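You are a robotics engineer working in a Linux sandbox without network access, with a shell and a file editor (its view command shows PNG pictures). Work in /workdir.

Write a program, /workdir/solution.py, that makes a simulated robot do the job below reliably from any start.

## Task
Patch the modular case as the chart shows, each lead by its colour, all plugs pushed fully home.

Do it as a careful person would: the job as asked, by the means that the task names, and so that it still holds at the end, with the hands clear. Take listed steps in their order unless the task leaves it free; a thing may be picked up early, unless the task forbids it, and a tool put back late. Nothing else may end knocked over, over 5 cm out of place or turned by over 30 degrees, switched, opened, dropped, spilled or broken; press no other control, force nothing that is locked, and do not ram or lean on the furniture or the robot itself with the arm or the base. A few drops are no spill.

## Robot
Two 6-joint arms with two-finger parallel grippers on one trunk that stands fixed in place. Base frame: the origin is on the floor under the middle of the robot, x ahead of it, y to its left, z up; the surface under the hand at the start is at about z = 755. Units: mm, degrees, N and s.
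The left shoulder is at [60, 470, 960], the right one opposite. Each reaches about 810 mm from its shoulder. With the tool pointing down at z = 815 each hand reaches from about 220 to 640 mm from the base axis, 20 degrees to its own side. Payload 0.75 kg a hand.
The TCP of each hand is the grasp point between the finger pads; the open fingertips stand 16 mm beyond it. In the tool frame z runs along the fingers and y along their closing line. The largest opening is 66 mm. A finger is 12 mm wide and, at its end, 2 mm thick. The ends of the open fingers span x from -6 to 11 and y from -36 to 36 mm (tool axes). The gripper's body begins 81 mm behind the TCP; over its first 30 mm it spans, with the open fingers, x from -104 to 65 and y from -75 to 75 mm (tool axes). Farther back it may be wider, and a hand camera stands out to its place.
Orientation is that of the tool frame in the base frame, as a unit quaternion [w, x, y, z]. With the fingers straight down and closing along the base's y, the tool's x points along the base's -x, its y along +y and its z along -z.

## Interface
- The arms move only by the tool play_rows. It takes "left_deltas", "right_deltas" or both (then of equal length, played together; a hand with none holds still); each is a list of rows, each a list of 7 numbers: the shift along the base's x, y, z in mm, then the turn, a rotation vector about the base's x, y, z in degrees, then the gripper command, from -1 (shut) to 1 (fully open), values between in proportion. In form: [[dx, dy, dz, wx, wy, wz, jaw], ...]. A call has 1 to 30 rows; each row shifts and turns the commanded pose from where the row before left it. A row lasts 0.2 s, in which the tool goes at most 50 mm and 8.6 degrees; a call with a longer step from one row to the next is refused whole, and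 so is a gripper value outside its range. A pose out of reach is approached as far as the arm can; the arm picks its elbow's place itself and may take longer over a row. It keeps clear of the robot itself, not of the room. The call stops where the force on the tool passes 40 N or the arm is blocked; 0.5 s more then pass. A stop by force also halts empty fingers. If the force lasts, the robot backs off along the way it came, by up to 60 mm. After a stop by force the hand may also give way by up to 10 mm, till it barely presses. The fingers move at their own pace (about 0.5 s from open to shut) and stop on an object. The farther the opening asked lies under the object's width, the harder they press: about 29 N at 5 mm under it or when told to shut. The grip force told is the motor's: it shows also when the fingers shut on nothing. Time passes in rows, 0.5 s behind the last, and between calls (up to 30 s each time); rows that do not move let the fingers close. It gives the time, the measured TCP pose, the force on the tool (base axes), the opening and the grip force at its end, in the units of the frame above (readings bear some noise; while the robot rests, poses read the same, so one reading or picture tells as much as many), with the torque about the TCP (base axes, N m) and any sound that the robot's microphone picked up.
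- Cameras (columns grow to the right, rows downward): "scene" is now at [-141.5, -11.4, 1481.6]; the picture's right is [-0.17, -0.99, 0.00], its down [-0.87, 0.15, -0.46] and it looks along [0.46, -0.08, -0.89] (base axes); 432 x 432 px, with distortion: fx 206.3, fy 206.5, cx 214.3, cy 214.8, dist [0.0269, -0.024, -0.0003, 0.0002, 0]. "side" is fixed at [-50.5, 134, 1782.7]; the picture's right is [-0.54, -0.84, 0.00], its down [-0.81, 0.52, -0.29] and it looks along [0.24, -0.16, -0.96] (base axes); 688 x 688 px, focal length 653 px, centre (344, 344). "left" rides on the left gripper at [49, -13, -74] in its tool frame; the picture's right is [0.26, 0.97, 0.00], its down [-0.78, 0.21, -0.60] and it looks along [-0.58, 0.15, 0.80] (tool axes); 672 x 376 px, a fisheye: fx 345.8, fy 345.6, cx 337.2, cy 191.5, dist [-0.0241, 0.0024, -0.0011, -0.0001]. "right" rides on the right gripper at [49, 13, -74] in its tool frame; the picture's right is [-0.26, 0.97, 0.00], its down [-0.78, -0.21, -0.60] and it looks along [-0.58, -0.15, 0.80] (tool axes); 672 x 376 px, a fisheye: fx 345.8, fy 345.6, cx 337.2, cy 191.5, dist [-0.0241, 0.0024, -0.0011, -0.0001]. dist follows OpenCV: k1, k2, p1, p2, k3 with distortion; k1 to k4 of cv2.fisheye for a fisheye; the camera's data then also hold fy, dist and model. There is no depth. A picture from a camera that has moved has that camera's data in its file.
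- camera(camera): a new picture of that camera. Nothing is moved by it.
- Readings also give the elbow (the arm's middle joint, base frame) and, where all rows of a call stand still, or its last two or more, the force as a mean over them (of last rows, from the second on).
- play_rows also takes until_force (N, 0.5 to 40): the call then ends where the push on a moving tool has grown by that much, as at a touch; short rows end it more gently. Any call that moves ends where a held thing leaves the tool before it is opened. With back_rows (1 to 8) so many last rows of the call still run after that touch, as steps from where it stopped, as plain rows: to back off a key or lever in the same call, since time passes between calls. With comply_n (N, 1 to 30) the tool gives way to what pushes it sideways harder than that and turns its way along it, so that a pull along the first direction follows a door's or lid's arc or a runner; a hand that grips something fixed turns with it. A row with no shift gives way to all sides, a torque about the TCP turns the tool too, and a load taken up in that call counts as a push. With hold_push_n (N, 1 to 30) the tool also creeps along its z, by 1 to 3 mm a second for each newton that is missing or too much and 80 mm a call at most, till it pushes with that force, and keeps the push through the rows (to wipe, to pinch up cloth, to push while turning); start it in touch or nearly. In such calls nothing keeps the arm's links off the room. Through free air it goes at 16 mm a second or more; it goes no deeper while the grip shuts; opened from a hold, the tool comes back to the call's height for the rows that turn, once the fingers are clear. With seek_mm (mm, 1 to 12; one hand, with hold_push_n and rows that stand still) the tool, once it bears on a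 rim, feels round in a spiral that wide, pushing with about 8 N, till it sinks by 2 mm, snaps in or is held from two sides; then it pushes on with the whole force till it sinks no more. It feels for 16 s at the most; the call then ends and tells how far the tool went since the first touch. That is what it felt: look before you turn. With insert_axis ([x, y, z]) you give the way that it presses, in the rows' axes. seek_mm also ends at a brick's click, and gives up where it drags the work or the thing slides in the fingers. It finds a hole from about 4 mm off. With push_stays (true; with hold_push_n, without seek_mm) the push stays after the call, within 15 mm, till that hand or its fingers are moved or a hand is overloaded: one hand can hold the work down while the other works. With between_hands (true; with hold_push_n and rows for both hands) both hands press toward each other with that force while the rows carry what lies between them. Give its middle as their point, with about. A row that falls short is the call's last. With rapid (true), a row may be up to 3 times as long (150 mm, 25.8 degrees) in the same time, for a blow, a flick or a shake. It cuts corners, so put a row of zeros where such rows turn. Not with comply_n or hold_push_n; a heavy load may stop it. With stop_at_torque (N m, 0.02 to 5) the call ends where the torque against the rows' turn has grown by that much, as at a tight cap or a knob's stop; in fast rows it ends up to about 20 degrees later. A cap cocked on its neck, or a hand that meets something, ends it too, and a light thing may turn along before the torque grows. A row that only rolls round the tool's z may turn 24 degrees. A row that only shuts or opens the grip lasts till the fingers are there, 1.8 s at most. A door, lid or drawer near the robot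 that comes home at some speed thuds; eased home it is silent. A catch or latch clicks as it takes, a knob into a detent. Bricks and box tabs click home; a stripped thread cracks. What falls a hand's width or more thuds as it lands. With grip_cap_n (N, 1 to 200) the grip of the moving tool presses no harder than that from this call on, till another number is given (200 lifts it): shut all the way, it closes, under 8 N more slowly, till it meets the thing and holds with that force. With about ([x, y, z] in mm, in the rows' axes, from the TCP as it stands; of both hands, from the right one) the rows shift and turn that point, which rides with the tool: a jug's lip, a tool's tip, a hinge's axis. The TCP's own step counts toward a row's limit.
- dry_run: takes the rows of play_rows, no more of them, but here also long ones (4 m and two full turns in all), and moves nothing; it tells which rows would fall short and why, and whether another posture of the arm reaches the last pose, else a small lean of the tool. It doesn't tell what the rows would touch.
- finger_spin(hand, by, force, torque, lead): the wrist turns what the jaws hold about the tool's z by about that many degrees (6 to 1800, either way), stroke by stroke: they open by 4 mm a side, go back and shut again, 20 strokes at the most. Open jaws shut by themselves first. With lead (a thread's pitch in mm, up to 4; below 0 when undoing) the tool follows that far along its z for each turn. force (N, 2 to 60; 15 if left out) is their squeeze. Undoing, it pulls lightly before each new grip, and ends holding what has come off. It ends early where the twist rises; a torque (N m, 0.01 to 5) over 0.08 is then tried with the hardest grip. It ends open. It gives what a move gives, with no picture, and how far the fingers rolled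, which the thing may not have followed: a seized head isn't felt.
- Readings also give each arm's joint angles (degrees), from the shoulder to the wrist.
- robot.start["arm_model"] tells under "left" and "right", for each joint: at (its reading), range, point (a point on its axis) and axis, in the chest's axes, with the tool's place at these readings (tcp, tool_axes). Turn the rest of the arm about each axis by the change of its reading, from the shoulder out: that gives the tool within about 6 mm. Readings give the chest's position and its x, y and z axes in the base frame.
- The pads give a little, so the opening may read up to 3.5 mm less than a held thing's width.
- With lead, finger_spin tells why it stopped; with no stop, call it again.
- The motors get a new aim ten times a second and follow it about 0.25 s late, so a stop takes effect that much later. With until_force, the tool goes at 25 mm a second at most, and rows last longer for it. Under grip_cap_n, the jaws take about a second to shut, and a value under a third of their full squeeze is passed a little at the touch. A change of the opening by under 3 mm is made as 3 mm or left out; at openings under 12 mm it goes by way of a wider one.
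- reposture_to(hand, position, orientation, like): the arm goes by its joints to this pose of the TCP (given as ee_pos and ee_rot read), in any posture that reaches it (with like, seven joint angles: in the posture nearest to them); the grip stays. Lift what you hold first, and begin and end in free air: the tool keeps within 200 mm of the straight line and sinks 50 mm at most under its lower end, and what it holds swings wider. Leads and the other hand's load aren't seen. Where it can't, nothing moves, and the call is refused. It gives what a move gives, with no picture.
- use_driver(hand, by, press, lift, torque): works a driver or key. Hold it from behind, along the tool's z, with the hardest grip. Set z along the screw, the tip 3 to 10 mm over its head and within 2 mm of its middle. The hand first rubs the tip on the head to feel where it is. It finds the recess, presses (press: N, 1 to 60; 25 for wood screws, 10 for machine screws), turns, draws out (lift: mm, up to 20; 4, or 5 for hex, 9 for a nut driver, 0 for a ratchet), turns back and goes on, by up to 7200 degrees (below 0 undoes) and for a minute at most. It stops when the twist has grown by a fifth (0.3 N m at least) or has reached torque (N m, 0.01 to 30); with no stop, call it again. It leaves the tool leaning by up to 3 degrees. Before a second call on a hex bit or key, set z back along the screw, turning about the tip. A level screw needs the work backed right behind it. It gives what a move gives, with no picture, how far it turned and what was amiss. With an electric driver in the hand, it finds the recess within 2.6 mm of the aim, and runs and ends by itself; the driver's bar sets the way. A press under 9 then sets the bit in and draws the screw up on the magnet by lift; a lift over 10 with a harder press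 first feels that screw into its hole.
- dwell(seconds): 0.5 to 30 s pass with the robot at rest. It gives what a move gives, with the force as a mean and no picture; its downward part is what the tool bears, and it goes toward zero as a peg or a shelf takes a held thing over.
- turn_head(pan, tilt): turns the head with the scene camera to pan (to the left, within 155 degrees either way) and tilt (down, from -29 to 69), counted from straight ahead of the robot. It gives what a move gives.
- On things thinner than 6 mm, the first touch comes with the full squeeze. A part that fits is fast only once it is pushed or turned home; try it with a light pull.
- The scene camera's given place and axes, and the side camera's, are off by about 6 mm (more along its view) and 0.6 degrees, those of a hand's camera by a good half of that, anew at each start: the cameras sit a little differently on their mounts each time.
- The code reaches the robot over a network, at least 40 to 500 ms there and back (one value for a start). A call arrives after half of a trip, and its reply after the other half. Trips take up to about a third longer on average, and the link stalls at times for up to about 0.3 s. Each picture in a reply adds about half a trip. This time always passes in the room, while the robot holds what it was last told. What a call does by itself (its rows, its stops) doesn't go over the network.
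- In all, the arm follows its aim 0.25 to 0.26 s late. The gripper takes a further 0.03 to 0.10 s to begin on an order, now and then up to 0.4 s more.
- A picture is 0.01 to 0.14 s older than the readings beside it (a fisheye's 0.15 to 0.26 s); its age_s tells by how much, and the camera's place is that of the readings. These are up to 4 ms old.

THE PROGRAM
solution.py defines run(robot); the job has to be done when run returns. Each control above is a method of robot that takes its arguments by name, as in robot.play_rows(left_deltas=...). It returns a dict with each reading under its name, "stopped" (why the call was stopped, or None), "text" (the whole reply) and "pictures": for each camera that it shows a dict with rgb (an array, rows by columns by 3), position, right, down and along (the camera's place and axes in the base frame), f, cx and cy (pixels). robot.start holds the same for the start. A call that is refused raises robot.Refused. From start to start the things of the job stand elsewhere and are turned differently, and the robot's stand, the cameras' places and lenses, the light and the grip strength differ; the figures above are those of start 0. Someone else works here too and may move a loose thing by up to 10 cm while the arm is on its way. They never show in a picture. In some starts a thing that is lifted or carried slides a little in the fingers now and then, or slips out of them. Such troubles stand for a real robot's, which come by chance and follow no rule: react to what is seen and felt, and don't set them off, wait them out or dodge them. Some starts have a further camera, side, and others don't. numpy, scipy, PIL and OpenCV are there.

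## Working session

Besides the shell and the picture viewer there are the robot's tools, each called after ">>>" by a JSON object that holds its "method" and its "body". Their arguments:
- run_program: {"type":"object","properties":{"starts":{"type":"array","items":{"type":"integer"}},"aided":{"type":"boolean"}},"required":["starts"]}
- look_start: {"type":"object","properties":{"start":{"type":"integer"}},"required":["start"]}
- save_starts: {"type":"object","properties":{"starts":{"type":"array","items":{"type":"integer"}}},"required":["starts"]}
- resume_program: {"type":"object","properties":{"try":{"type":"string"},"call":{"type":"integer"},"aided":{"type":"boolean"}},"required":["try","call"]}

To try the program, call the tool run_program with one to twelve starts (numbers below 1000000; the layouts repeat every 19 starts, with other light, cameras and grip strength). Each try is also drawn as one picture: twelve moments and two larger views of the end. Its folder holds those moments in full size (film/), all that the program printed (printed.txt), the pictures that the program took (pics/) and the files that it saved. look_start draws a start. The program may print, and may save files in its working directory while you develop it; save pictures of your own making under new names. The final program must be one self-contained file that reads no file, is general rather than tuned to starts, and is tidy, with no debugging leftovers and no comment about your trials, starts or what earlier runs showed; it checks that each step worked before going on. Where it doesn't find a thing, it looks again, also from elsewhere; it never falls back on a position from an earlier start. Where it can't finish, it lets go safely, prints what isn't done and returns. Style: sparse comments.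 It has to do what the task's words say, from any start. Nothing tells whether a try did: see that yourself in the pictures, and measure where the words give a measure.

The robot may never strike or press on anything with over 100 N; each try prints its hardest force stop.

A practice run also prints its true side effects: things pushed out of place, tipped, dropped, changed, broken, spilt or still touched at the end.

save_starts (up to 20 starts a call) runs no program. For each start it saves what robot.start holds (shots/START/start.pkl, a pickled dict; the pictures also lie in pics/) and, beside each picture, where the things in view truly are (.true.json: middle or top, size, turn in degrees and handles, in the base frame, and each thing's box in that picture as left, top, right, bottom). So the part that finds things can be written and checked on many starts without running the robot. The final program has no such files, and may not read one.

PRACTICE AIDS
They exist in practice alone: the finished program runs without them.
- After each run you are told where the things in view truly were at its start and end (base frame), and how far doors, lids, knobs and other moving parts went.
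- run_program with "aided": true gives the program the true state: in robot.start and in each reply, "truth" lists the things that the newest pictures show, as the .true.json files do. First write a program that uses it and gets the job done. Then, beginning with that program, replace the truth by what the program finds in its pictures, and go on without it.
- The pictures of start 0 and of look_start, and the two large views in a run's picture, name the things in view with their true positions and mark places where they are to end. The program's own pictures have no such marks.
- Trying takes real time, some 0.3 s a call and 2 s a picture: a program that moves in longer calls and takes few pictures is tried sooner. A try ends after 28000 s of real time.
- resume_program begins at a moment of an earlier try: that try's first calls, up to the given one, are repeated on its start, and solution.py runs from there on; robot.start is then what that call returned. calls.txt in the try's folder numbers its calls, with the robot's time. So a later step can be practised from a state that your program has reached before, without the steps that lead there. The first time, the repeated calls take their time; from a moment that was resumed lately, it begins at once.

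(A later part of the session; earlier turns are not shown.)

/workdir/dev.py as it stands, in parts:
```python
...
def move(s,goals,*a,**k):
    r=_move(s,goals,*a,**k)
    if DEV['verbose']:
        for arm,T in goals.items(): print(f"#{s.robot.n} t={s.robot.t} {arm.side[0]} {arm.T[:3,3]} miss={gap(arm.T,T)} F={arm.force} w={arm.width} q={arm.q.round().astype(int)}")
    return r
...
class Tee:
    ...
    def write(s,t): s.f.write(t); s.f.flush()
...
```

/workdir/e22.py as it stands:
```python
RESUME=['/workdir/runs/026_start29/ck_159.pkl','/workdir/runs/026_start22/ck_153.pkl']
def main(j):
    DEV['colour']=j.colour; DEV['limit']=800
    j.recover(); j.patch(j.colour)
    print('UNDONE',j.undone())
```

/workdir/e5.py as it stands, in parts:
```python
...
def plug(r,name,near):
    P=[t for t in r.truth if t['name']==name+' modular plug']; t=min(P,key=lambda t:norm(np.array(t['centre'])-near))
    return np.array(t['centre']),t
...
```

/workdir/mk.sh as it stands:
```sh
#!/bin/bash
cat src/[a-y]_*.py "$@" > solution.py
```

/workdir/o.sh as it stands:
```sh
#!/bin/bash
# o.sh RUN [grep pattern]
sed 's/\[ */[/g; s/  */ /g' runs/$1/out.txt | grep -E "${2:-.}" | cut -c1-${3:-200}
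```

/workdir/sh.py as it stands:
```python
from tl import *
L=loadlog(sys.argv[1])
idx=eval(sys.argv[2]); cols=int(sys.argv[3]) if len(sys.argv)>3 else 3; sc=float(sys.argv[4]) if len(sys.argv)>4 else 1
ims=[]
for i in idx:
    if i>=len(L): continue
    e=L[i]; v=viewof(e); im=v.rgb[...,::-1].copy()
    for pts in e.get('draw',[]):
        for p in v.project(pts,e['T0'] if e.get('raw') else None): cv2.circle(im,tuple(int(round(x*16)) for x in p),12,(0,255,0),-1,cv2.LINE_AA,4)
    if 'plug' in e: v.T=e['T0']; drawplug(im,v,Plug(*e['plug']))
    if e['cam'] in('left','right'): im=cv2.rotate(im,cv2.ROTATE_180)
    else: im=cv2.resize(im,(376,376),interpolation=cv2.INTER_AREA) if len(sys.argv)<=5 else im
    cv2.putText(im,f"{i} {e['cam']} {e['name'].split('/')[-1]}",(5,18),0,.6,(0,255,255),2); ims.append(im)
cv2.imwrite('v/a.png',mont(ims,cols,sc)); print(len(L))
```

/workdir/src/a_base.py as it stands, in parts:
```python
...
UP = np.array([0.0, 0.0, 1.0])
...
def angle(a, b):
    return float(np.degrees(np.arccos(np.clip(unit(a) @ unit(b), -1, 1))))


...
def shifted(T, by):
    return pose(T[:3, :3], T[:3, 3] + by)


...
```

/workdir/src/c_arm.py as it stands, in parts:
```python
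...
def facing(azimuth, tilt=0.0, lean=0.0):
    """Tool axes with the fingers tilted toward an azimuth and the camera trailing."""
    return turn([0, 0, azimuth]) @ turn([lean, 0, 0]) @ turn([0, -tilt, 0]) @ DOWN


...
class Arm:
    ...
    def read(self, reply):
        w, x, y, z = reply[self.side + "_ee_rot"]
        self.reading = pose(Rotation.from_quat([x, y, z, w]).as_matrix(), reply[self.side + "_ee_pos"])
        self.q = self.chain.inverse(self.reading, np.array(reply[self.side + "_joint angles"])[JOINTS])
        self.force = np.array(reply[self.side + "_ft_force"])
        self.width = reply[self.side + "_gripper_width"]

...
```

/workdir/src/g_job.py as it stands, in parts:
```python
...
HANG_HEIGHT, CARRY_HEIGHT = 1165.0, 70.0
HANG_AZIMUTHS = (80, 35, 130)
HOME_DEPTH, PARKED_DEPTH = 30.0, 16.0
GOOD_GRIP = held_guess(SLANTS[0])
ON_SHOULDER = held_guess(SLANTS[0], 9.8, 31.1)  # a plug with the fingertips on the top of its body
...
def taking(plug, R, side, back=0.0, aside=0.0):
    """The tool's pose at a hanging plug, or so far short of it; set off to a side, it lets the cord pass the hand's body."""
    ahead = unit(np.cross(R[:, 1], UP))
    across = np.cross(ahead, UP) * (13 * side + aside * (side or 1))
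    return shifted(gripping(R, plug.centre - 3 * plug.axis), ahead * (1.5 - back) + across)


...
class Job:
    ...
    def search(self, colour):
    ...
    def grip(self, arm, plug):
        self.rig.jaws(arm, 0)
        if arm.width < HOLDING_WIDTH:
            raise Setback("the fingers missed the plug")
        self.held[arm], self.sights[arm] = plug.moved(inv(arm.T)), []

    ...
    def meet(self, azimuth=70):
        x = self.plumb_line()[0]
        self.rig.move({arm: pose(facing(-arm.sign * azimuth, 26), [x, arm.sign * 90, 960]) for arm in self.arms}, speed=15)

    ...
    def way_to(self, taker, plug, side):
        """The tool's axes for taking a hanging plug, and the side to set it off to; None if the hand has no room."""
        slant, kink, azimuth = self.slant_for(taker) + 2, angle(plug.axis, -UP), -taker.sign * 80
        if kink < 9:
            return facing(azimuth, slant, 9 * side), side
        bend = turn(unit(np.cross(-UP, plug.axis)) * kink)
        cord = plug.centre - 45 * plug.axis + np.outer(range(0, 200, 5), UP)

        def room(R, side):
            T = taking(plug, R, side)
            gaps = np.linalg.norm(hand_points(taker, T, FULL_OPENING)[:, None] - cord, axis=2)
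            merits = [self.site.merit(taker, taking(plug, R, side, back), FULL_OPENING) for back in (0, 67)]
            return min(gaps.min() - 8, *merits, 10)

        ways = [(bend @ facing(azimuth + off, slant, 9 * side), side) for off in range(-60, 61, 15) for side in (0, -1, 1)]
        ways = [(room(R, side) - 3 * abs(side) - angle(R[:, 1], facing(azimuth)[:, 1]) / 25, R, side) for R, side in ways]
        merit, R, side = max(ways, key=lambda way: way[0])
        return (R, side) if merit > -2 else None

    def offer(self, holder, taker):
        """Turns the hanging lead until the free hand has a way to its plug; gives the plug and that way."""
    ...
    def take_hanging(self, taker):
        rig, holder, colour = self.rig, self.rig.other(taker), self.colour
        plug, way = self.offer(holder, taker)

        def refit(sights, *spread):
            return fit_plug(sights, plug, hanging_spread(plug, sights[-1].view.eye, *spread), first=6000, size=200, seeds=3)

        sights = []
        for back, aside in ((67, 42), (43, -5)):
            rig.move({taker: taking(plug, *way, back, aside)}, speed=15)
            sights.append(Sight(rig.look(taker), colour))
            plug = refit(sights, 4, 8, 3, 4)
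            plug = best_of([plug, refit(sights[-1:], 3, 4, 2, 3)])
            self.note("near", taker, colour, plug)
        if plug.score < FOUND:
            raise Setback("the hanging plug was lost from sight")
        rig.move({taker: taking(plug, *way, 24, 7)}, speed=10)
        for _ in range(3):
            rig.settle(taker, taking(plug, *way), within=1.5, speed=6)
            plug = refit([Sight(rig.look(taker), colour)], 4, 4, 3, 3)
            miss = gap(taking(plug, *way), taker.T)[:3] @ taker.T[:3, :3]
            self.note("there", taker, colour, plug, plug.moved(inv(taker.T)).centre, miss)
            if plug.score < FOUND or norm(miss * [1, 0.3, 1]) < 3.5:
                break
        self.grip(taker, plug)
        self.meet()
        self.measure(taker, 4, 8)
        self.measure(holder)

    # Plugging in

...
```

View /workdir/v/a.png

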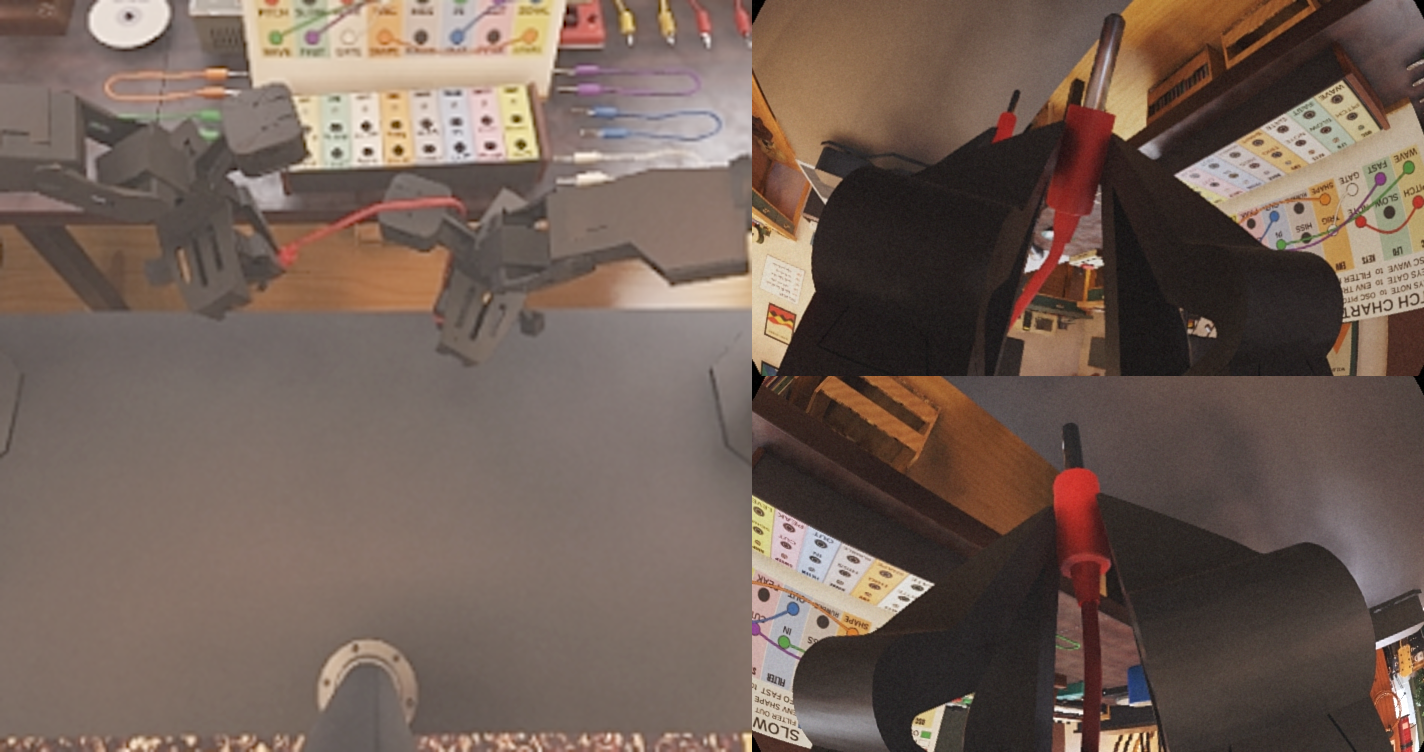

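```bash
cd /workdir && python3 - <<'E'
import glob,re
for f in sorted(glob.glob('runs/02[6-9]_*/out.txt')):
    L=open(f).read().split('\n')
    for i,l in enumerate(L):
        m=re.search(r' way \(array\(\[(.*?)\]\), (-?\d)',l)
        if not m: continue
        v=eval(m[1])
        if abs(v[2])<2 and abs(v[1])<10 : continue
        ax=re.search(r'ax=(\[.*?\])',L[i-1])[1]
        nxt=next((k for k in L[i+1:] if ' held ' in k or 'lead:' in k),'')
        nx2=next((k for k in L[i+1:] if ' done ' in k or 'lead:' in k),'')
        print(f[5:-8],l.split()[0],v,m[2],ax,'|',re.sub(r'^#\d+ t=\d+ p\d+','',nxt)[:62],'|',nx2[:40] if 'lead:' in nx2 else 'done')
E
```

```text
026_start1003 #263 (20.7, -43.3, -14.1) 0 [0.7, 0.23, -0.67] |  held r 0.64 n1 slant 27.6 c=[ 4.6 -0.1 11.8] tip=[25.5  0.2 5 | done
026_start21 #136 (9.7, -40.7, 43.0) 0 [0.53, 0.38, -0.76] | red lead: the hanging plug was lost from sight | red lead: the hanging plug was lost from
026_start21 #159 (-37.3, -25.0, 14.2) 0 [0.47, -0.53, -0.71] |  held l 0.64 n1 slant 27.6 c=[ 2.9  0.6 12.9] tip=[23.8  1.1 5 | done
026_start21 #593 (8.4, -20.3, -30.9) -1 [0.25, 0.15, -0.96] |  held r 0.61 n1 slant 26.9 c=[ 0.9 -0.1 12.8] tip=[21.2  1.1 5 | done
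026_start22 #427 (-37.8, -19.0, -0.0) 0 [0.3, -0.6, -0.74] |  held l 0.65 n1 slant 25.4 c=[ 4.3  0.1 10.2] tip=[23.6 -0.  5 | done
026_start22 #632 (36.7, -18.9, -3.1) -1 [0.17, 0.62, -0.77] |  held r 0.68 n1 slant 26.7 c=[ 1.7  0.3 11.6] tip=[21.9  0.7 5 | done
026_start24 #187 (31.9, -20.8, -0.0) 0 [0.34, 0.52, -0.79] |  held r 0.66 n1 slant 20.9 c=[ 1.3  0.5 13.1] tip=[17.3  1.5 5 | white lead: a plug sat badly in the fing
026_start24 #230 (-9.9, 34.2, -14.5) 0 [-0.57, -0.09, -0.81] |  held l 0.68 n1 slant 26.9 c=[ 2.4 -0.  14.2] tip=[22.8 -0.3 5 | done
026_start24 #568 (-30.6, 9.5, 43.9) 0 [0.05, -0.52, -0.86] |  held l 0.67 n1 slant 26.3 c=[-1.2  0.1 14.6] tip=[18.7 -0.  5 | orange lead: the held thing left the too
026_start24 #610 (-30.0, -10.8, -29.2) 0 [0.04, -0.52, -0.85] |  held l 0.63 n1 slant 26.4 c=[ 2.8  0.2 11.6] tip=[22.8  0.3 5 | done
026_start28 #135 (35.0, 29.1, 14.2) 0 [-0.52, 0.48, -0.7] |  held r 0.68 n1 slant 26.8 c=[ 3.8  0.4 13.6] tip=[24.1  0.6 5 | done
026_start28 #397 (-4.9, 34.9, 43.6) 0 [-0.49, -0.29, -0.83] |  held r 0.63 n1 slant 26.0 c=[ 4.5  0.2 12.8] tip=[24.2  0.4 5 | purple lead: the panel is not seen where
026_start28 #459 (-2.6, 31.3, 43.9) 0 [-0.45, -0.23, -0.86] |  held r 0.63 n1 slant 24.6 c=[ 2.1  0.2 13.5] tip=[20.8 -0.4 5 | purple lead: the pin did not go into its
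026_start29 #210 (4.3, -18.3, -45.6) -1 [0.22, 0.08, -0.97] | red lead: the robot stopped in row 14 (right hand): the force  | red lead: the robot stopped in row 14 (r
026_start29 #239 (10.2, 26.5, -58.8) 0 [-0.29, 0.35, -0.89] | red lead: the robot stopped in row 15 (left hand): the force o | red lead: the robot stopped in row 15 (l
026_start29 #272 (-0.9, -22.1, -60.3) -1 [0.26, -0.05, -0.97] | red lead: the robot stopped in row 14 (right hand): the force  | red lead: the robot stopped in row 14 (r
028_start22 #328 (6.7, -16.4, -15.8) -1 [0.15, 0.14, -0.98] | green lead: the fingers missed the plug | green lead: the fingers missed the plug
029_start29 #218 (2.5, -18.7, -45.5) -1 [0.22, 0.05, -0.97] | red lead: the robot stopped in row 14 (right hand): the force  | red lead: the robot stopped in row 14 (r
029_start29 #255 (-6.5, 27.0, -29.4) 0 [-0.46, 0.01, -0.89] |  held l 0.63 n1 slant 26.0 c=[ 3.  -0.  12.7] tip=[22.7  0.6 5 | done
```

```bash
cd /workdir && python3 - <<'E'
p='src/g_job.py'; s=open(p).read()
old="        ways = [(bend @ facing(azimuth + off, slant, 9 * side), side) for off in range(-60, 61, 15) for side in (0, -1, 1)]\n"
new='''        # A hand that comes aslant keeps the cord on the holder's side, or its body would hook the cord as it turns back.
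        ways = [(bend @ facing(azimuth + off, slant, 9 * side), side)
                for off in range(-45, 46, 15) for side in (0, -1, 1) if off * side <= 15]
'''
assert old in s
s=s.replace(old,new)
open(p,'w').write(s)
E
./mk.sh dev.py e22.py
```

```text
(no output)
```

>>> {"method": "resume_program", "body": {"try": "026_start29", "call": 159, "aided": true}}

```text
start 29: the program ran to its end; ended at 871 s after 382 calls; force stops 1, the hardest at 40 N; side effects: mod red a is still touched; mod red lead is still touched; picture: runs/031_start29/film.png
truly, at the start (base frame, mm): red modular lead middle [452.0, 293.0, 758.0]; red modular plug middle [412.0, 193.0, 762.0], turned 32.0 degrees; red modular plug middle [447.0, 185.0, 762.0], turned 160.0 degrees; white modular lead middle [434.0, -397.0, 758.0]; white modular plug middle [410.0, -292.0, 762.0], turned 127.0 degrees; white modular plug middle [446.0, -291.0, 762.0], turned 8.0 degrees; green modular lead middle [508.0, 315.0, 758.0]; green modular plug middle [488.0, 209.0, 762.0], turned 11.0 degrees; green modular plug middle [524.0, 208.0, 762.0], turned 165.0 degrees; blue modular lead middle [505.0, -437.0, 758.0]; blue modular plug middle [487.0, -335.0, 762.0], turned 7.0 degrees; blue modular plug middle [524.0, -327.0, 762.0], turned 161.0 degrees; orange modular lead middle [584.0, 315.0, 758.0]; orange modular plug middle [566.0, 209.0, 762.0], turned 12.0 degrees; orange modular plug middle [602.0, 208.0, 762.0], turned 173.0 degrees; purple modular lead middle [584.0, -417.0, 758.0]
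truly, at the end (base frame, mm): red modular lead middle [171.0, -14.0, 1274.0]; red modular plug middle [178.0, -37.0, 1144.0], turned -28.0 degrees; red modular plug middle [123.0, 5.0, 1208.0], turned 157.0 degrees; white modular lead middle [434.0, -397.0, 758.0]; white modular plug middle [410.0, -292.0, 762.0], turned 127.0 degrees; white modular plug middle [446.0, -291.0, 762.0], turned 8.0 degrees; green modular lead middle [508.0, 315.0, 758.0]; green modular plug middle [488.0, 209.0, 762.0], turned 140.0 degrees; green modular plug middle [524.0, 208.0, 762.0], turned 74.0 degrees; blue modular lead middle [505.0, -437.0, 758.0]; blue modular plug middle [487.0, -335.0, 762.0], turned 7.0 degrees; blue modular plug middle [524.0, -327.0, 762.0], turned 161.0 degrees; orange modular lead middle [584.0, 315.0, 758.0]; orange modular plug middle [566.0, 209.0, 762.0], turned 12.0 degrees; orange modular plug middle [602.0, 208.0, 762.0], turned 173.0 degrees; purple modular lead middle [584.0, -417.0, 758.0]
Traceback (most recent call last):
  File "solution.py", line 1945, in run
    main(j)
    ~~~~^^^
  File "solution.py", line 1952, in main
    j.recover(); j.patch(j.colour)
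                 ~~~~~~~^^^^^^^^^^
  File "solution.py", line 1791, in patch
    self.note("state", colour, keys)
    ~~~~~~~~~^^^^^^^^^^^^^^^^^^^^^^^
  File "solution.py", line 1890, in jnote
    if s.rig.robot.t>DEV.get('limit',1750): raise RuntimeError('dev time limit')
                                            ^^^^^^^^^^^^^^^^^^^^^^^^^^^^^^^^^^^^
RuntimeError: dev time limit
 sim 871.0 wall 1506
```

```bash
cd /workdir && ./o.sh 031_start29 "state|lead:|>>|insert|there|way|done|UNDONE|Err" 190
```

```text
#168 t=230 p0 state red [] [(1, 0)]
 >>#188 ['heard: pop']
#194 t=261 p2 state red ['l'] []
 >>#196 ['left hand out of reach, approached as far as the arm can: row 16 (row 16: joint 5 at its end (1 is at the shoulder); short by 6.0 mm and 7.0 degrees)']
 >>#206 ['left hand out of reach, approached as far as the arm can: row 14 (row 14: joint 5 at its end (1 is at the shoulder); short by 12.0 mm and 1.0 degrees)']
#216 t=304 p7 way (array([2.9, -20.7, -15.5]), -1)
#228 t=319 p10 there [0.66 c=[123.5 13.1 886.7] ax=[0.22, 0.07, -0.97]] | T z=879 err=[-0.3 -0.3 -2. ] tilt 13.5/13 [4.3 -11.3 16.1] [-0.6 0.5 -1.1]
 >>#230 ['stopped in row 14 (right hand): the force on the tool passed its limit at 40 N (the readings are from after the stop); the commanded pose is now the measured one']
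red lead: the robot stopped in row 14 (right hand): the force on the tool passed its limit at 40 N (the readings are from after the stop)
#230 t=325 p10 state red ['l', 'r'] []
 >>#231 ['stopped in row 4 (left hand): the held thing left the tool; the commanded pose is now the measured one']
red lead: the robot stopped in row 4 (left hand): the held thing left the tool
#231 t=327 p10 state red ['l', 'r'] []
#264 t=384 p22 way None
#276 t=410 p27 way None
#295 t=443 p36 way None
red lead: the hanging plug was not seen at rest where the hand can take it
#295 t=443 p36 state red ['r'] []
#328 t=497 p48 way None
#334 t=513 p50 way None
#356 t=553 p60 way None
red lead: the hanging plug was not seen at rest where the hand can take it
#356 t=553 p60 state red ['r'] []
#389 t=605 p72 way None
#412 t=650 p82 way None
#434 t=688 p92 way None
red lead: the hanging plug was not seen at rest where the hand can take it
#434 t=688 p92 state red ['r'] []
#464 t=734 p103 way None
#472 t=754 p106 way (array([1.6, -8.9, 0. ]), 1)
red lead: the hanging plug was lost from sight
#478 t=763 p108 state red ['r'] []
#497 t=792 p114 way None
#519 t=830 p124 way None
#541 t=871 p134 way None
red lead: the hanging plug was not seen at rest where the hand can take it
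 self.note("state", colour, keys)
 if s.rig.robot.t>DEV.get('limit',1750): raise RuntimeError('dev time limit')
RuntimeError: dev time limit
```

```bash
cd /workdir && for r in runs/025_*; do echo "== $r"; cat $r/printed.txt | cut -c1-200; done; grep -H "stopped in row" runs/0[12][0-4]_*/out.txt runs/01[5-9]*/out.txt | grep ">>" | cut -c1-150; python3 sh.py 031_start29 "[8,9,10,11,12,13]" 3 0.62
```

```text
== runs/025_start1001
Patched and seen to be home: green, purple, white, orange, blue, red.
== runs/025_start1003
purple lead: the hanging plug was lost from sight
Patched and seen to be home: green, purple, white, orange, blue, red.
== runs/025_start1006
blue lead: the pin did not go into its jack
Patched and seen to be home: green, purple, white, orange, blue, red.
== runs/025_start1009
Patched and seen to be home: green, purple, white, orange, blue, red.
== runs/025_start1012
red lead: the pin did not go into its jack
white lead: the pin did not go into its jack
white lead: the pin did not go into its jack
white lead: the pin did not go into its jack
Patched and seen to be home: green, purple, white, orange, blue, red.
== runs/025_start1013
Patched and seen to be home: green, purple, white, orange, blue, red.
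== runs/025_start1014
Patched and seen to be home: green, purple, white, orange, blue, red.
== runs/025_start1016
white lead: the hanging plug was lost from sight
Patched and seen to be home: green, purple, white, orange, blue, red.
runs/020_start0/out.txt:   >>#337 ['stopped in row 12 (left hand): the force on the tool passed its limit at 40 N (the readings are from after the sto
runs/020_start0/out.txt:   >>#435 ['heard: snap', 'stopped in row 2 (right hand): the force on the tool passed its limit at 40 N (the readings are fro
runs/020_start0/out.txt:   >>#452 ['stopped in row 2 (right hand): the force on the tool passed its limit at 40 N (the readings are from after the sto
runs/020_start0/out.txt:   >>#513 ['stopped in row 2 (right hand): the force on the tool passed its limit at 40 N (the readings are from after the sto
runs/020_start0/out.txt:   >>#893 ['stopped in row 4 (right hand): the force on the tool passed its limit at 40 N (the readings are from after the sto
runs/020_start0/out.txt:   >>#899 ['stopped in row 2 (right hand): the force on the tool passed its limit at 40 N (the readings are from after the sto
runs/020_start0/out.txt:   >>#900 ['stopped in row 3 (right hand): the force on the tool passed its limit at 40 N (the readings are from after the sto
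runs/020_start12/out.txt:   >>#348 ['stopped in row 12 (left hand): the force on the tool passed its limit at 40 N (the readings are from after the st
runs/020_start12/out.txt:   >>#505 ['stopped in row 2 (left hand): the force on the tool passed its limit at 40 N (the readings are from after the sto
runs/020_start12/out.txt:   >>#539 ['stopped in row 2 (left hand): the force on the tool passed its limit at 40 N (the readings are from after the sto
runs/020_start12/out.txt:   >>#554 ['heard: snap', 'stopped in row 2 (left hand): the force on the tool passed its limit at 40 N (the readings are fro
runs/020_start12/out.txt:   >>#582 ['stopped in row 2 (left hand): the force on the tool passed its limit at 48 N (the readings are from after the sto
runs/020_start3/out.txt:   >>#324 ['stopped in row 12 (left hand): the force on the tool passed its limit at 40 N (the readings are from after the sto
runs/020_start3/out.txt:   >>#772 ['stopped in row 2 (right hand): the force on the tool passed its limit at 40 N (the readings are from after the sto
runs/020_start3/out.txt:   >>#789 ['stopped in row 2 (right hand): the force on the tool passed its limit at 41 N (the readings are from after the sto
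runs/020_start3/out.txt:   >>#832 ['stopped in row 8 (left hand): the force on the tool passed its limit at 40 N (the readings are from after the stop
runs/020_start3/out.txt:   >>#833 ['heard: pop', 'stopped in row 8 (left hand): the arm was blocked; the commanded pose is now the measured one']
runs/022_start48/out.txt:   >>#404 ['stopped in row 2 (left hand): the force on the tool passed its limit at 40 N (the readings are from after the sto
runs/022_start7/out.txt:   >>#725 ['stopped in row 2 (right hand): the force on the tool passed its limit at 40 N (the readings are from after the sto
runs/022_start7/out.txt:   >>#1130 ['stopped in row 3 (right hand): the force on the tool passed its limit at 40 N (the readings are from after the st
runs/023_start35/out.txt:   >>#184 ['stopped in row 2 (left hand): the force on the tool passed its limit at 40 N (the readings are from after the sto
runs/023_start35/out.txt:   >>#317 ['stopped in row 2 (left hand): the force on the tool passed its limit at 40 N (the readings are from after the sto
runs/024_start21/out.txt:   >>#627 ['stopped in row 6 (left hand): the force on the tool passed its limit at 40 N (the readings are from after the sto
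runs/024_start21/out.txt:   >>#1298 ['stopped in row 1 (right hand): the force on the tool passed its limit at 42 N (the readings are from after the s
runs/024_start21/out.txt:   >>#1370 ['stopped in row 1 (right hand): the force on the tool passed its limit at 43 N (the readings are from after the s
runs/024_start21/out.txt:   >>#1437 ['stopped in row 1 (right hand): the force on the tool passed its limit at 40 N (the readings are from after the s
runs/024_start21/out.txt:   >>#1502 ['stopped in row 1 (right hand): the force on the tool passed its limit at 40 N (the readings are from after the s
runs/024_start22/out.txt:   >>#505 ['stopped in row 6 (left hand): the force on the tool passed its limit at 40 N (the readings are from after the sto
runs/024_start22/out.txt:   >>#506 ['stopped in row 7 (left hand): the force on the tool passed its limit at 40 N (the readings are from after the sto
runs/024_start24/out.txt:   >>#153 ['stopped in row 2 (left hand): the force on the tool passed its limit at 40 N (the readings are from after the sto
runs/024_start24/out.txt:   >>#625 ['stopped in row 1 (right hand): the force on the tool passed its limit at 40 N (the readings are from after the st
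runs/024_start24/out.txt:   >>#682 ['stopped in row 6 (right hand): the force on the tool passed its limit at 40 N (the readings are from after the st
runs/024_start29/out.txt:   >>#188 ['heard: pop', 'stopped in row 4 (right hand): the arm was blocked; the commanded pose is now the measured one']
runs/024_start32/out.txt:   >>#198 ['stopped in row 2 (left hand): the force on the tool passed its limit at 40 N (the readings are from after the sto
runs/016_start0/out.txt:   >>#485 ['stopped in row 2 (right hand): the force on the tool passed its limit at 40 N (the readings are from after the sto
runs/016_start0/out.txt:   >>#523 ['stopped in row 2 (right hand): the force on the tool passed its limit at 42 N (the readings are from after the sto
runs/016_start10/out.txt:   >>#146 ['stopped in row 2 (left hand): the force on the tool passed its limit at 63 N (the readings are from after the sto
runs/016_start10/out.txt:   >>#147 ['stopped in row 3 (left hand): the force on the tool passed its limit at 40 N (the readings are from after the sto
runs/016_start3/out.txt:   >>#149 ['stopped in row 2 (right hand): the held thing left the tool; the commanded pose is now the measured one']
runs/016_start3/out.txt:   >>#155 ['stopped in row 5 (left hand): the force on the tool passed its limit at 40 N (the readings are from after the stop
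runs/016_start3/out.txt:   >>#161 ['stopped in row 4 (left hand): the force on the tool passed its limit at 40 N (the readings are from after the stop
runs/016_start8/out.txt:   >>#167 ['stopped in row 1 (left hand): the force on the tool passed its limit at 41 N (the readings are from after the stop
runs/016_start8/out.txt:   >>#173 ['heard: thud', 'stopped in row 12 (right hand): the held thing left the tool; the commanded pose is now the measure
runs/017_start10/out.txt:   >>#161 ['stopped in row 2 (left hand): the force on the tool passed its limit at 44 N (the readings are from after the sto
135
```

View /workdir/runs/031_start29/film.png

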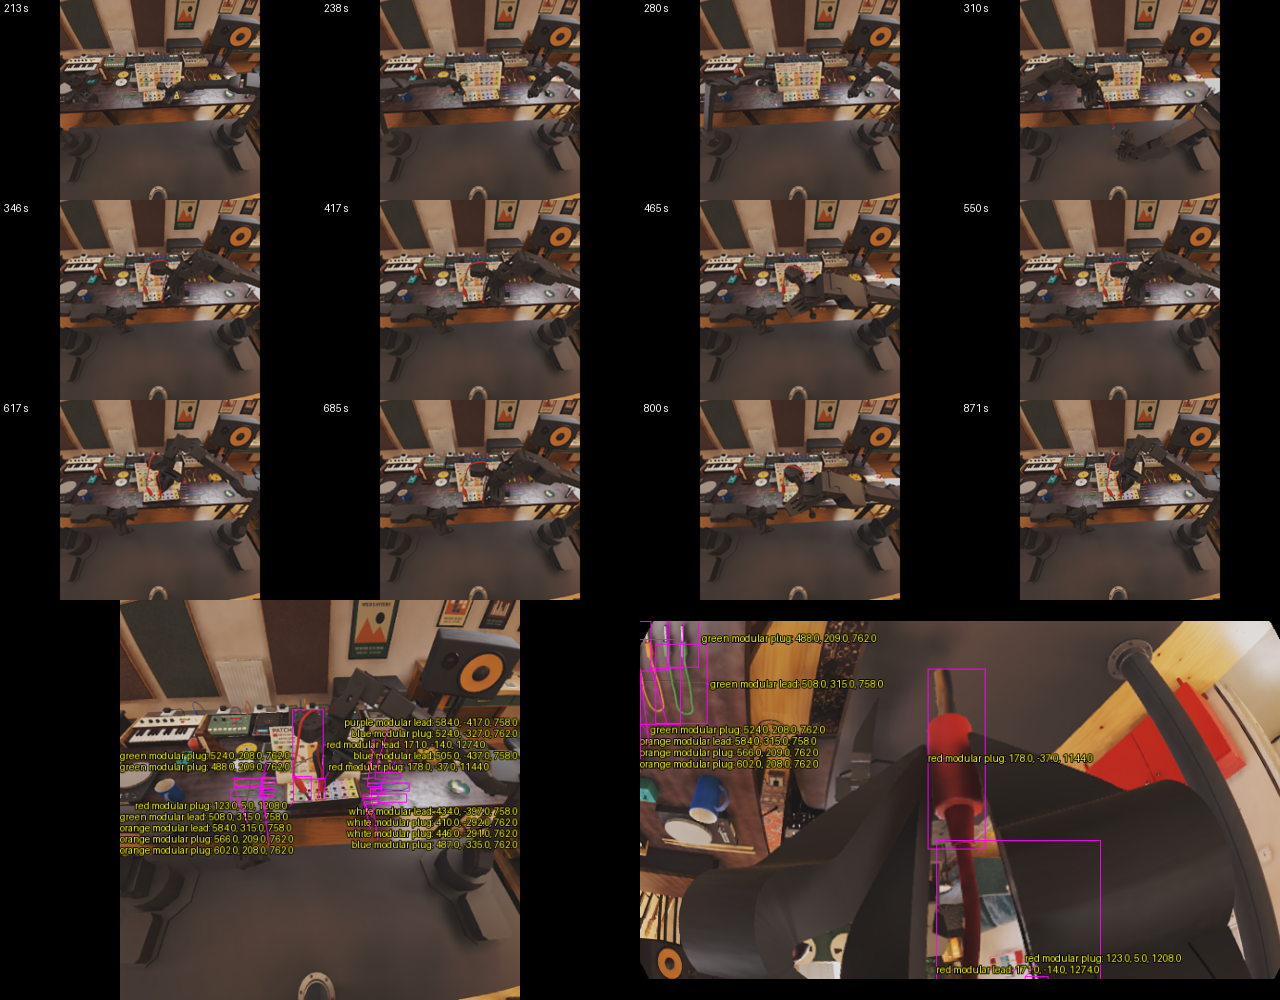

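```bash
cd /workdir && python3 - <<'E'
p='src/g_job.py'; s=open(p).read()
old='''        self.grip(taker, plug)
        self.meet()
'''
new='''        self.grip(taker, plug)
        if bent:
            # Turning upright at once would hook the cord over the hand's body.
            rig.move({taker: shifted(taking(plug, *way, 80), UP * 45)}, speed=12)
        self.meet()
'''
assert old in s
s=s.replace(old,new)
old="        plug, way = self.offer(holder, taker)\n"
s=s.replace(old,old+"        bent = angle(plug.axis, -UP) >= PLUMB\n")
s=s.replace("        if kink < 9:\n","        if kink < PLUMB:\n")
s=s.replace("HANG_AZIMUTHS = (80, 35, 130)\n","HANG_AZIMUTHS = (80, 35, 130)\nPLUMB = 9.0  # a hanging plug that leans less than this is taken as upright\n")
s=s.replace("        # A hand that comes aslant keeps the cord on the holder's side, or its body would hook the cord as it turns back.\n","        # A hand that comes aslant keeps the cord on the holder's side of it.\n")
open(p,'w').write(s)
E
sed -i 's/limit.\]=800/limit'"'"']=520/' e22.py; cat e22.py; ./mk.sh dev.py e22.py
```

```text
RESUME=['/workdir/runs/026_start29/ck_159.pkl','/workdir/runs/026_start22/ck_153.pkl']
def main(j):
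    DEV['colour']=j.colour; DEV['limit']=520
    j.recover(); j.patch(j.colour)
    print('UNDONE',j.undone())
```

>>> {"method": "resume_program", "body": {"try": "026_start29", "call": 159, "aided": true}}

```text
start 29: the program ran to its end; ended at 432 s after 163 calls; force stops 0; side effects: none; picture: runs/032_start29/film.png
truly, at the start (base frame, mm): red modular lead middle [452.0, 293.0, 758.0]; red modular plug middle [412.0, 193.0, 762.0], turned 32.0 degrees; red modular plug middle [447.0, 185.0, 762.0], turned 160.0 degrees; white modular lead middle [434.0, -397.0, 758.0]; white modular plug middle [410.0, -292.0, 762.0], turned 127.0 degrees; white modular plug middle [446.0, -291.0, 762.0], turned 8.0 degrees; green modular lead middle [508.0, 315.0, 758.0]; green modular plug middle [488.0, 209.0, 762.0], turned 11.0 degrees; green modular plug middle [524.0, 208.0, 762.0], turned 165.0 degrees; blue modular lead middle [505.0, -437.0, 758.0]; blue modular plug middle [487.0, -335.0, 762.0], turned 7.0 degrees; blue modular plug middle [524.0, -327.0, 762.0], turned 161.0 degrees; orange modular lead middle [584.0, 315.0, 758.0]; orange modular plug middle [566.0, 209.0, 762.0], turned 12.0 degrees; orange modular plug middle [602.0, 208.0, 762.0], turned 173.0 degrees; purple modular lead middle [584.0, -417.0, 758.0]
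truly, at the end (base frame, mm): red modular lead middle [438.0, 42.0, 897.0]; red modular plug middle [463.0, 0.0, 812.0], turned -106.0 degrees; red modular plug middle [459.0, 80.0, 812.0], turned 142.0 degrees; white modular lead middle [434.0, -397.0, 758.0]; white modular plug middle [410.0, -292.0, 762.0], turned 127.0 degrees; white modular plug middle [446.0, -291.0, 762.0], turned 8.0 degrees; green modular lead middle [508.0, 314.0, 761.0]; green modular plug middle [486.0, 209.0, 762.0], turned 176.0 degrees; green modular plug middle [523.0, 207.0, 763.0], turned -141.0 degrees; blue modular lead middle [505.0, -437.0, 758.0]; blue modular plug middle [487.0, -335.0, 762.0], turned 7.0 degrees; blue modular plug middle [524.0, -327.0, 762.0], turned 161.0 degrees; orange modular lead middle [584.0, 315.0, 758.0]; orange modular plug middle [566.0, 209.0, 762.0], turned 12.0 degrees; orange modular plug middle [602.0, 208.0, 762.0], turned 173.0 degrees; purple modular lead middle [584.0, -417.0, 758.0]
ok sim 431.3 wall 389
```

```bash
cd /workdir && ./o.sh 032_start29 "state|lead:|>>|insert|there|way|done|UNDONE|Err" 190
```

```text
#168 t=230 p0 state red [] [(1, 0)]
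 >>#186 ['heard: pop']
#192 t=259 p2 state red ['l'] []
 >>#194 ['left hand out of reach, approached as far as the arm can: row 15 (row 15: the arm is stretched; short by 3.0 mm and 3.0 degrees)']
 >>#203 ['left hand out of reach, approached as far as the arm can: row 14 (row 14: joint 5 at its end (1 is at the shoulder); short by 11.0 mm and 1.0 degrees)']
#213 t=303 p7 way (array([1.2, -20.4, -15.4]), -1)
#225 t=317 p10 there [0.65 c=[124.8 11.9 890.5] ax=[0.23, 0.08, -0.97]] | T z=883 err=[0. -0.4 -2.2] tilt 13.9/13 [6.9 -13. 17.2] [2. -1.2 -0.1]
#231 t=326 p12 state red ['l', 'r'] []
#232 t=326 p12 insert left (1, 0) -50 16.976115568571345 True
 >>#267 ['heard: snap']
#274 t=378 p18 state red ['r'] [(1, 0)]
#275 t=378 p18 insert right (1, 2) 50 20.0 True
 >>#313 ['heard: snap']
#320 t=430 p24 done red [('red', [-2, 101, 91], 140)] [[-1, -3, 812], [0, -3, 812]]
UNDONE ['white', 'green', 'purple', 'blue', 'orange']
```

```bash
cd /workdir && cp -r src src_032 && ./final.sh && cat src/b_panel.py src/e_chart.py
```

```text
1
1826 solution.py
a7e7f987c2c3f21d3c5102b6c4f65934  solution.py


# The case's frame: origin mid-panel between the jack rows, x to the back, y to the left.
JACKS = {(row, col): np.array([42.0 * row - 21, 140 - 40.0 * col, 0]) for row in (0, 1) for col in range(8)}
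PANEL_X, PANEL_Y, CASE_HEIGHT = (-45.0, 77.0), 175.0, 51.0


def ring_template(step):
    n = int(round(10 / step))
    r = np.hypot(*np.mgrid[-n:n + 1, -n:n + 1]) * step
    shade = np.interp(r, [3.0, 3.9, 4.8, 7.3, 8.3], [0.05, 0.5, 0.2, 0.2, 1.0])
    return cv2.GaussianBlur(shade.astype(np.float32), (0, 0), 0.5 / step)


def grey(rgb):
    return cv2.cvtColor(rgb, cv2.COLOR_RGB2GRAY).astype(np.float32)


def find_rings(view, sheet, floor):
    rgb, seen = sheet.render(view)
    ring = ring_template(sheet.step)
    half = len(ring) // 2
    score = cv2.matchTemplate(grey(rgb), ring, cv2.TM_CCOEFF_NORMED)
    score *= cv2.erode(seen.astype(np.uint8), np.ones_like(ring, np.uint8))[half:-half, half:-half]
    found = peaks(score, floor, half, 60)
    return sheet.world(found[:, :2] + half), found[:, 2]


def band(image, fine, coarse):
    return cv2.GaussianBlur(image, (0, 0), fine) - cv2.GaussianBlur(image, (0, 0), coarse)


def find_case(view, height):
    """The case's frame from a far view (a bright panel with two rows of dark jacks), and the fit's score."""
    step = 2.0
    model = Sheet(np.eye(4), (-64, 60), (-184, 184), step)
    xy = model.world(np.stack(np.indices(model.shape), -1))[..., :2]
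    drawn = (xy[..., 0] > PANEL_X[0]) & (np.abs(xy[..., 1]) < 160)
    for jack in JACKS.values():
        drawn &= np.linalg.norm(xy - jack[:2], axis=-1) > 7.8
    drawn = band(drawn.astype(np.float32), 1.5, 8)
    image = np.log(grey(view.rgb) + 30)
    best = (0.0, None)
    for yaw in np.arange(-30, 30.1, 1.5):
        sheet = Sheet(pose(turn(UP * yaw), [0, 0, height]), (50, 850), (-750, 750), step)
        score = cv2.matchTemplate(band(sheet.render(view, image)[0], 0.7, 8), drawn, cv2.TM_CCOEFF_NORMED)
        for r, c, s in peaks(score, best[0], 9, 1):
            best = (s, pose(sheet.T[:3, :3], sheet.world(model.cell([0, 0]) + [r, c])))
    return best


def tints(rgb):
    r, g, b = np.moveaxis(np.log(rgb + 20.0), -1, 0)
    return np.stack([r - g, (r + g) / 2 - b], -1)


class Panel:
    """The case's front panel, used as a target from which cameras take their true pose."""

    def __init__(self, T, far_view):
        self.T = T
        self.coarse = self._sheet((-43, 75), (-280, 280), 4.0).render(far_view)[0]
        self.patches = []

    def _sheet(self, *extent):
        return Sheet(self.T, *extent)

    @property
    def sheet(self):
        return self._sheet((-85, 115), (-210, 210), 0.5)

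    def jack(self, key):
        return apply(self.T, JACKS[key])

    def _fit_rings(self, view, pixels, jacks, limits, around=None):
        for reach, limit in limits:
            rays = view.rays(pixels)
            rings = view.eye + rays * ((self.T[2, 3] - view.eye[2]) / rays[:, 2:])
            d = np.linalg.norm(jacks[:, None] - rings, axis=2)
            hit = (d.min(1) < limit) & (np.linalg.norm(jacks - (jacks if around is None else around), axis=1) < reach)
            if hit.sum() < 3:
                return 0
            miss = fit_view(view, jacks[hit], pixels[d.argmin(1)[hit]])
        return int((miss < 1.2).sum())

    def _likeness(self, view):
        rgb, seen = self._sheet((-43, 75), (-280, 280), 4.0).render(view, cv2.blur(view.rgb, (5, 5)))
        lit = seen & (grey(rgb) > 0.6 * np.percentile(grey(rgb), 90))
        if lit.sum() < 100:
            return -1.0
        near, far = (t - t.mean(0) for t in (tints(rgb)[lit], tints(self.coarse)[lit]))
        bright = grey(self.coarse) > 0.6 * np.percentile(grey(self.coarse), 90)
        return float(unit(near.ravel()) @ unit(far.ravel()) * bright[lit].mean())

    def register(self, view):
        """Corrects a roughly known view by the jack rings, telling the columns apart by their colours."""
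        prior = view.T
        rings = find_rings(view, self._sheet((-110, 130), (-260, 260), 1.0), 0.6)[0]
        pixels = view.project(rings)
        lattice = apply(self.T, [JACKS[row, 0] - [0, 40 * col, 0] for row in (0, 1) for col in range(-7, 15)])
        best = (6, None)
        for ring, key in itertools.product(rings[:6], ((0, 4), (1, 4))):
            view.T = view.expected = shifted(prior, self.jack(key) - ring)
            count = self._fit_rings(view, pixels, lattice, ((60, 9), (130, 7), (400, 5), (400, 2.5)), self.jack(key))
            if count > best[0]:
                best = (count, view.T)
            if best[0] >= 11:
                break
        scores = []
        for columns in range(-4, 5) if best[1] is not None else ():
            view.T = shifted(best[1], self.T[:3, 1] * 40 * columns)
            scores.append((self._likeness(view), columns, view.T))
        scores.sort(reverse=True)
        if scores and scores[0][0] > max(0.4, scores[1][0] + 0.15):
            view.T = view.expected = scores[0][2]
            pixels = view.project(find_rings(view, self.sheet, 0.55)[0])
            count = self._fit_rings(view, pixels, apply(self.T, list(JACKS.values())), ((1, 3), (1, 2)))
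            if count >= 7:
                return count
        view.T = view.expected = prior
        return 0

    def cast(self, views):
        """The panel's mean tint in these views, glare and print left out."""
        points = apply(self.T, [[x, JACKS[0, col][1], 0] for x in (0, 42, -40) for col in range(8)])
        pixels = [view.project(points) for view in views]
        rgb = np.array([view.sample(uv[None])[0] * view.inside(uv)[:, None] for view, uv in zip(views, pixels)], float)
        rgb = rgb.reshape(-1, 8, 3)
        plain = (rgb.max(2) < 245) & (rgb.min(2) > 80)
        return np.mean([np.median(tints(rgb[plain[:, col], col]), 0) for col in range(8) if plain[:, col].any()], 0)

    def learn(self, views):
        """Keeps, of each jack, label and title, the crispest look that two views agree on."""
        images = [(grey(rgb), seen) for rgb, seen in (self.sheet.render(v) for v in views)]
        spots = [(p[:2], (10, 10)) for p in JACKS.values()]
        spots += [(p[:2] - [15.5, dy], (6.5, 11)) for p in JACKS.values() for dy in (-8.5, 8.5)]
        spots += [(np.array([70.0, JACKS[0, col][1]]), (7, 16)) for col in range(8)]
        self.patches = []
        for xy, size in spots:
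            (r, c), (dr, dc) = np.round(self.sheet.cell(xy)).astype(int), np.divide(size, 0.5).astype(int)
            box = np.s_[r - dr:r + dr + 1, c - dc:c + dc + 1]
            cuts = [im[box] for im, seen in images if seen[box].all() and np.median(im[box]) > 60]
            pairs = [(cv2.matchTemplate(a, b, cv2.TM_CCOEFF_NORMED)[0, 0], a, b)
                     for a, b in itertools.combinations(cuts, 2)]
            pairs = [(s * min(a.std(), b.std()) ** 0.3, (a + b) / 2) for s, a, b in pairs if s > 0.75]
            if pairs:
                self.patches.append(((r, c), max(pairs, key=lambda e: e[0])[1]))
        return len(self.patches)

    def _matches(self, view, reach, most):
        rgb, seen = self.sheet.render(view)
        image, found = grey(rgb) * seen, []
        n = int(reach / self.sheet.step)
        for index, ((r, c), patch) in enumerate(self.patches):
            dr, dc = np.array(patch.shape) // 2
            r0, c0 = max(r - dr - n, 0), max(c - dc - n, 0)
            score = cv2.matchTemplate(image[r0:r + dr + n + 1, c0:c + dc + n + 1], patch, cv2.TM_CCOEFF_NORMED)
            found += [(index, r, c, r0 + dr + pr, c0 + dc + pc, s) for pr, pc, s in peaks(score, 0.62, 9, most)]
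        return np.array(found).reshape(-1, 6)

    def _refit(self, view, found):
        return fit_view(view, self.sheet.world(found[:, 1:3]), view.project(self.sheet.world(found[:, 3:5])))

    def locate(self, view, reach=28):
        """Corrects the view's pose by the panel; gives the number of patches that agree (0: not found)."""
        prior = view.T
        found = self._matches(view, reach, 3)
        if len(found) >= 6:
            shift = found[:, 3:5] - found[:, 1:3]
            apart = np.linalg.norm(found[:, None, 1:3] - found[:, 1:3], axis=2)
            differ = np.linalg.norm(shift[:, None] - shift, axis=2) / (4 + 0.08 * apart)
            votes = np.maximum(1 - differ ** 2, 0) * (found[:, 5] - 0.5)
            found = found[differ[votes.sum(1).argmax()] < 1]
            for reach in (5, 2):
                if len(found) < 6:
                    break
                self._refit(view, found)
                found = self._matches(view, reach, 1)
            else:
                if len(found) >= 6:
                    agree = self._refit(view, found) < 1.5
                    labels = sum(np.ptp(self.patches[int(index)][1].shape) > 0 for index in found[agree, 0])
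                    if agree.sum() >= 7 and labels >= 3 and np.ptp(found[agree, 1]) > 25 and np.ptp(found[agree, 2]) > 100:
                        return int(agree.sum())
        view.T = prior
        return 0


# The chart's frame: origin amid its two rows of dots, x up the sheet, y to the left, z toward the reader.
DOTS = {(row, col): np.array([47.0 * (row - 0.5), 47.5 * (3.5 - col), 0]) for row, col in JACKS}
DOT_RADIUS = 9.2
CHART_BEHIND_CASE = pose(turn([0, -68, 0]), [138, 0, 54])
CHART_HALF_WIDTH, CHART_TOP = 212.0, 180.0


def fit_chart(sights, case):
    guess = case @ CHART_BEHIND_CASE
    dots = np.array(list(DOTS.values()))
    sights = sorted(sights, key=lambda s: -s[0].sample(s[0].project(apply(guess, dots))[None], s[1])[..., 3].sum())
    sights = [s for arm in {s[0].arm for s in sights} for s in [s for s in sights if s[0].arm is arm][:3]]
    around = np.radians(np.arange(22.5, 360, 45))
    ring = np.stack([np.cos(around), np.sin(around), 0 * around], 1)
    spread = np.array([6, 12, 9, 2.3, 1.2, 0.9])

    def rate(z, tolerance):
        steps, band_mm = z * spread, np.clip(tolerance, 1.2, 5)
        rims = [(dots[:, None] + ring * (DOT_RADIUS + k * band_mm)).reshape(-1, 3) for k in (-1, 1)]
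        rims = [apply(guess, rim @ turn(steps[:, 3:]).transpose(0, 2, 1) + steps[:, None, :3]) for rim in rims]
        scores = []
        for view, image in sights:
            inner, outer = (view.sample(view.project(rim), image) for rim in rims)
            strong, seen = np.linalg.norm((inner - outer)[..., :3], axis=-1), inner[..., 3] * outer[..., 3]
            scores.append((seen * strong / (strong + 0.2)).sum(1) / (seen.sum(1) + 10))
        return np.mean(scores, 0)

    step = search(rate, spread * [1, 1, 0.5, 0.5, 0.3, 1], first=2500, size=120, seeds=2, rounds=10)[1] * spread
    return guess @ pose(turn(step[3:]), step[:3])


def read_chart(views, case):
    """The chart's frame, and the jacks whose dots bear each colour."""
    sights = [(view, features(view)) for view in views]
    chart = fit_chart(sights, case)

    def median_look(points):
        looks = np.concatenate([view.sample(view.project(apply(chart, points))[None], image)[0] for view, image in sights])
        looks = looks[looks[:, 3] > 0.99]
        return np.median(looks[:, :3], 0) if len(looks) >= len(points) else np.full(3, np.nan)

    disc = np.array([[x, y, 0] for x in range(-6, 7, 2) for y in range(-6, 7, 2) if np.hypot(x, y) < 7])
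    paper = {key: median_look(dot + np.array([[x, y, 0] for x in (0, 8, 14) for y in (-17, -14, 14, 17)]))
             for key, dot in DOTS.items()}
    cast = np.nanmean(list(paper.values()), 0)[1:]
    marked = {}
    for key, dot in DOTS.items():
        look = median_look(dot + disc)
        if np.isfinite(look + paper[key]).all():
            colour = colour_named(look[1:] - cast)
            if colour != "white" or look[0] > paper[key][0] - 0.25:
                marked.setdefault(colour, []).append(key)
    return chart, marked
```

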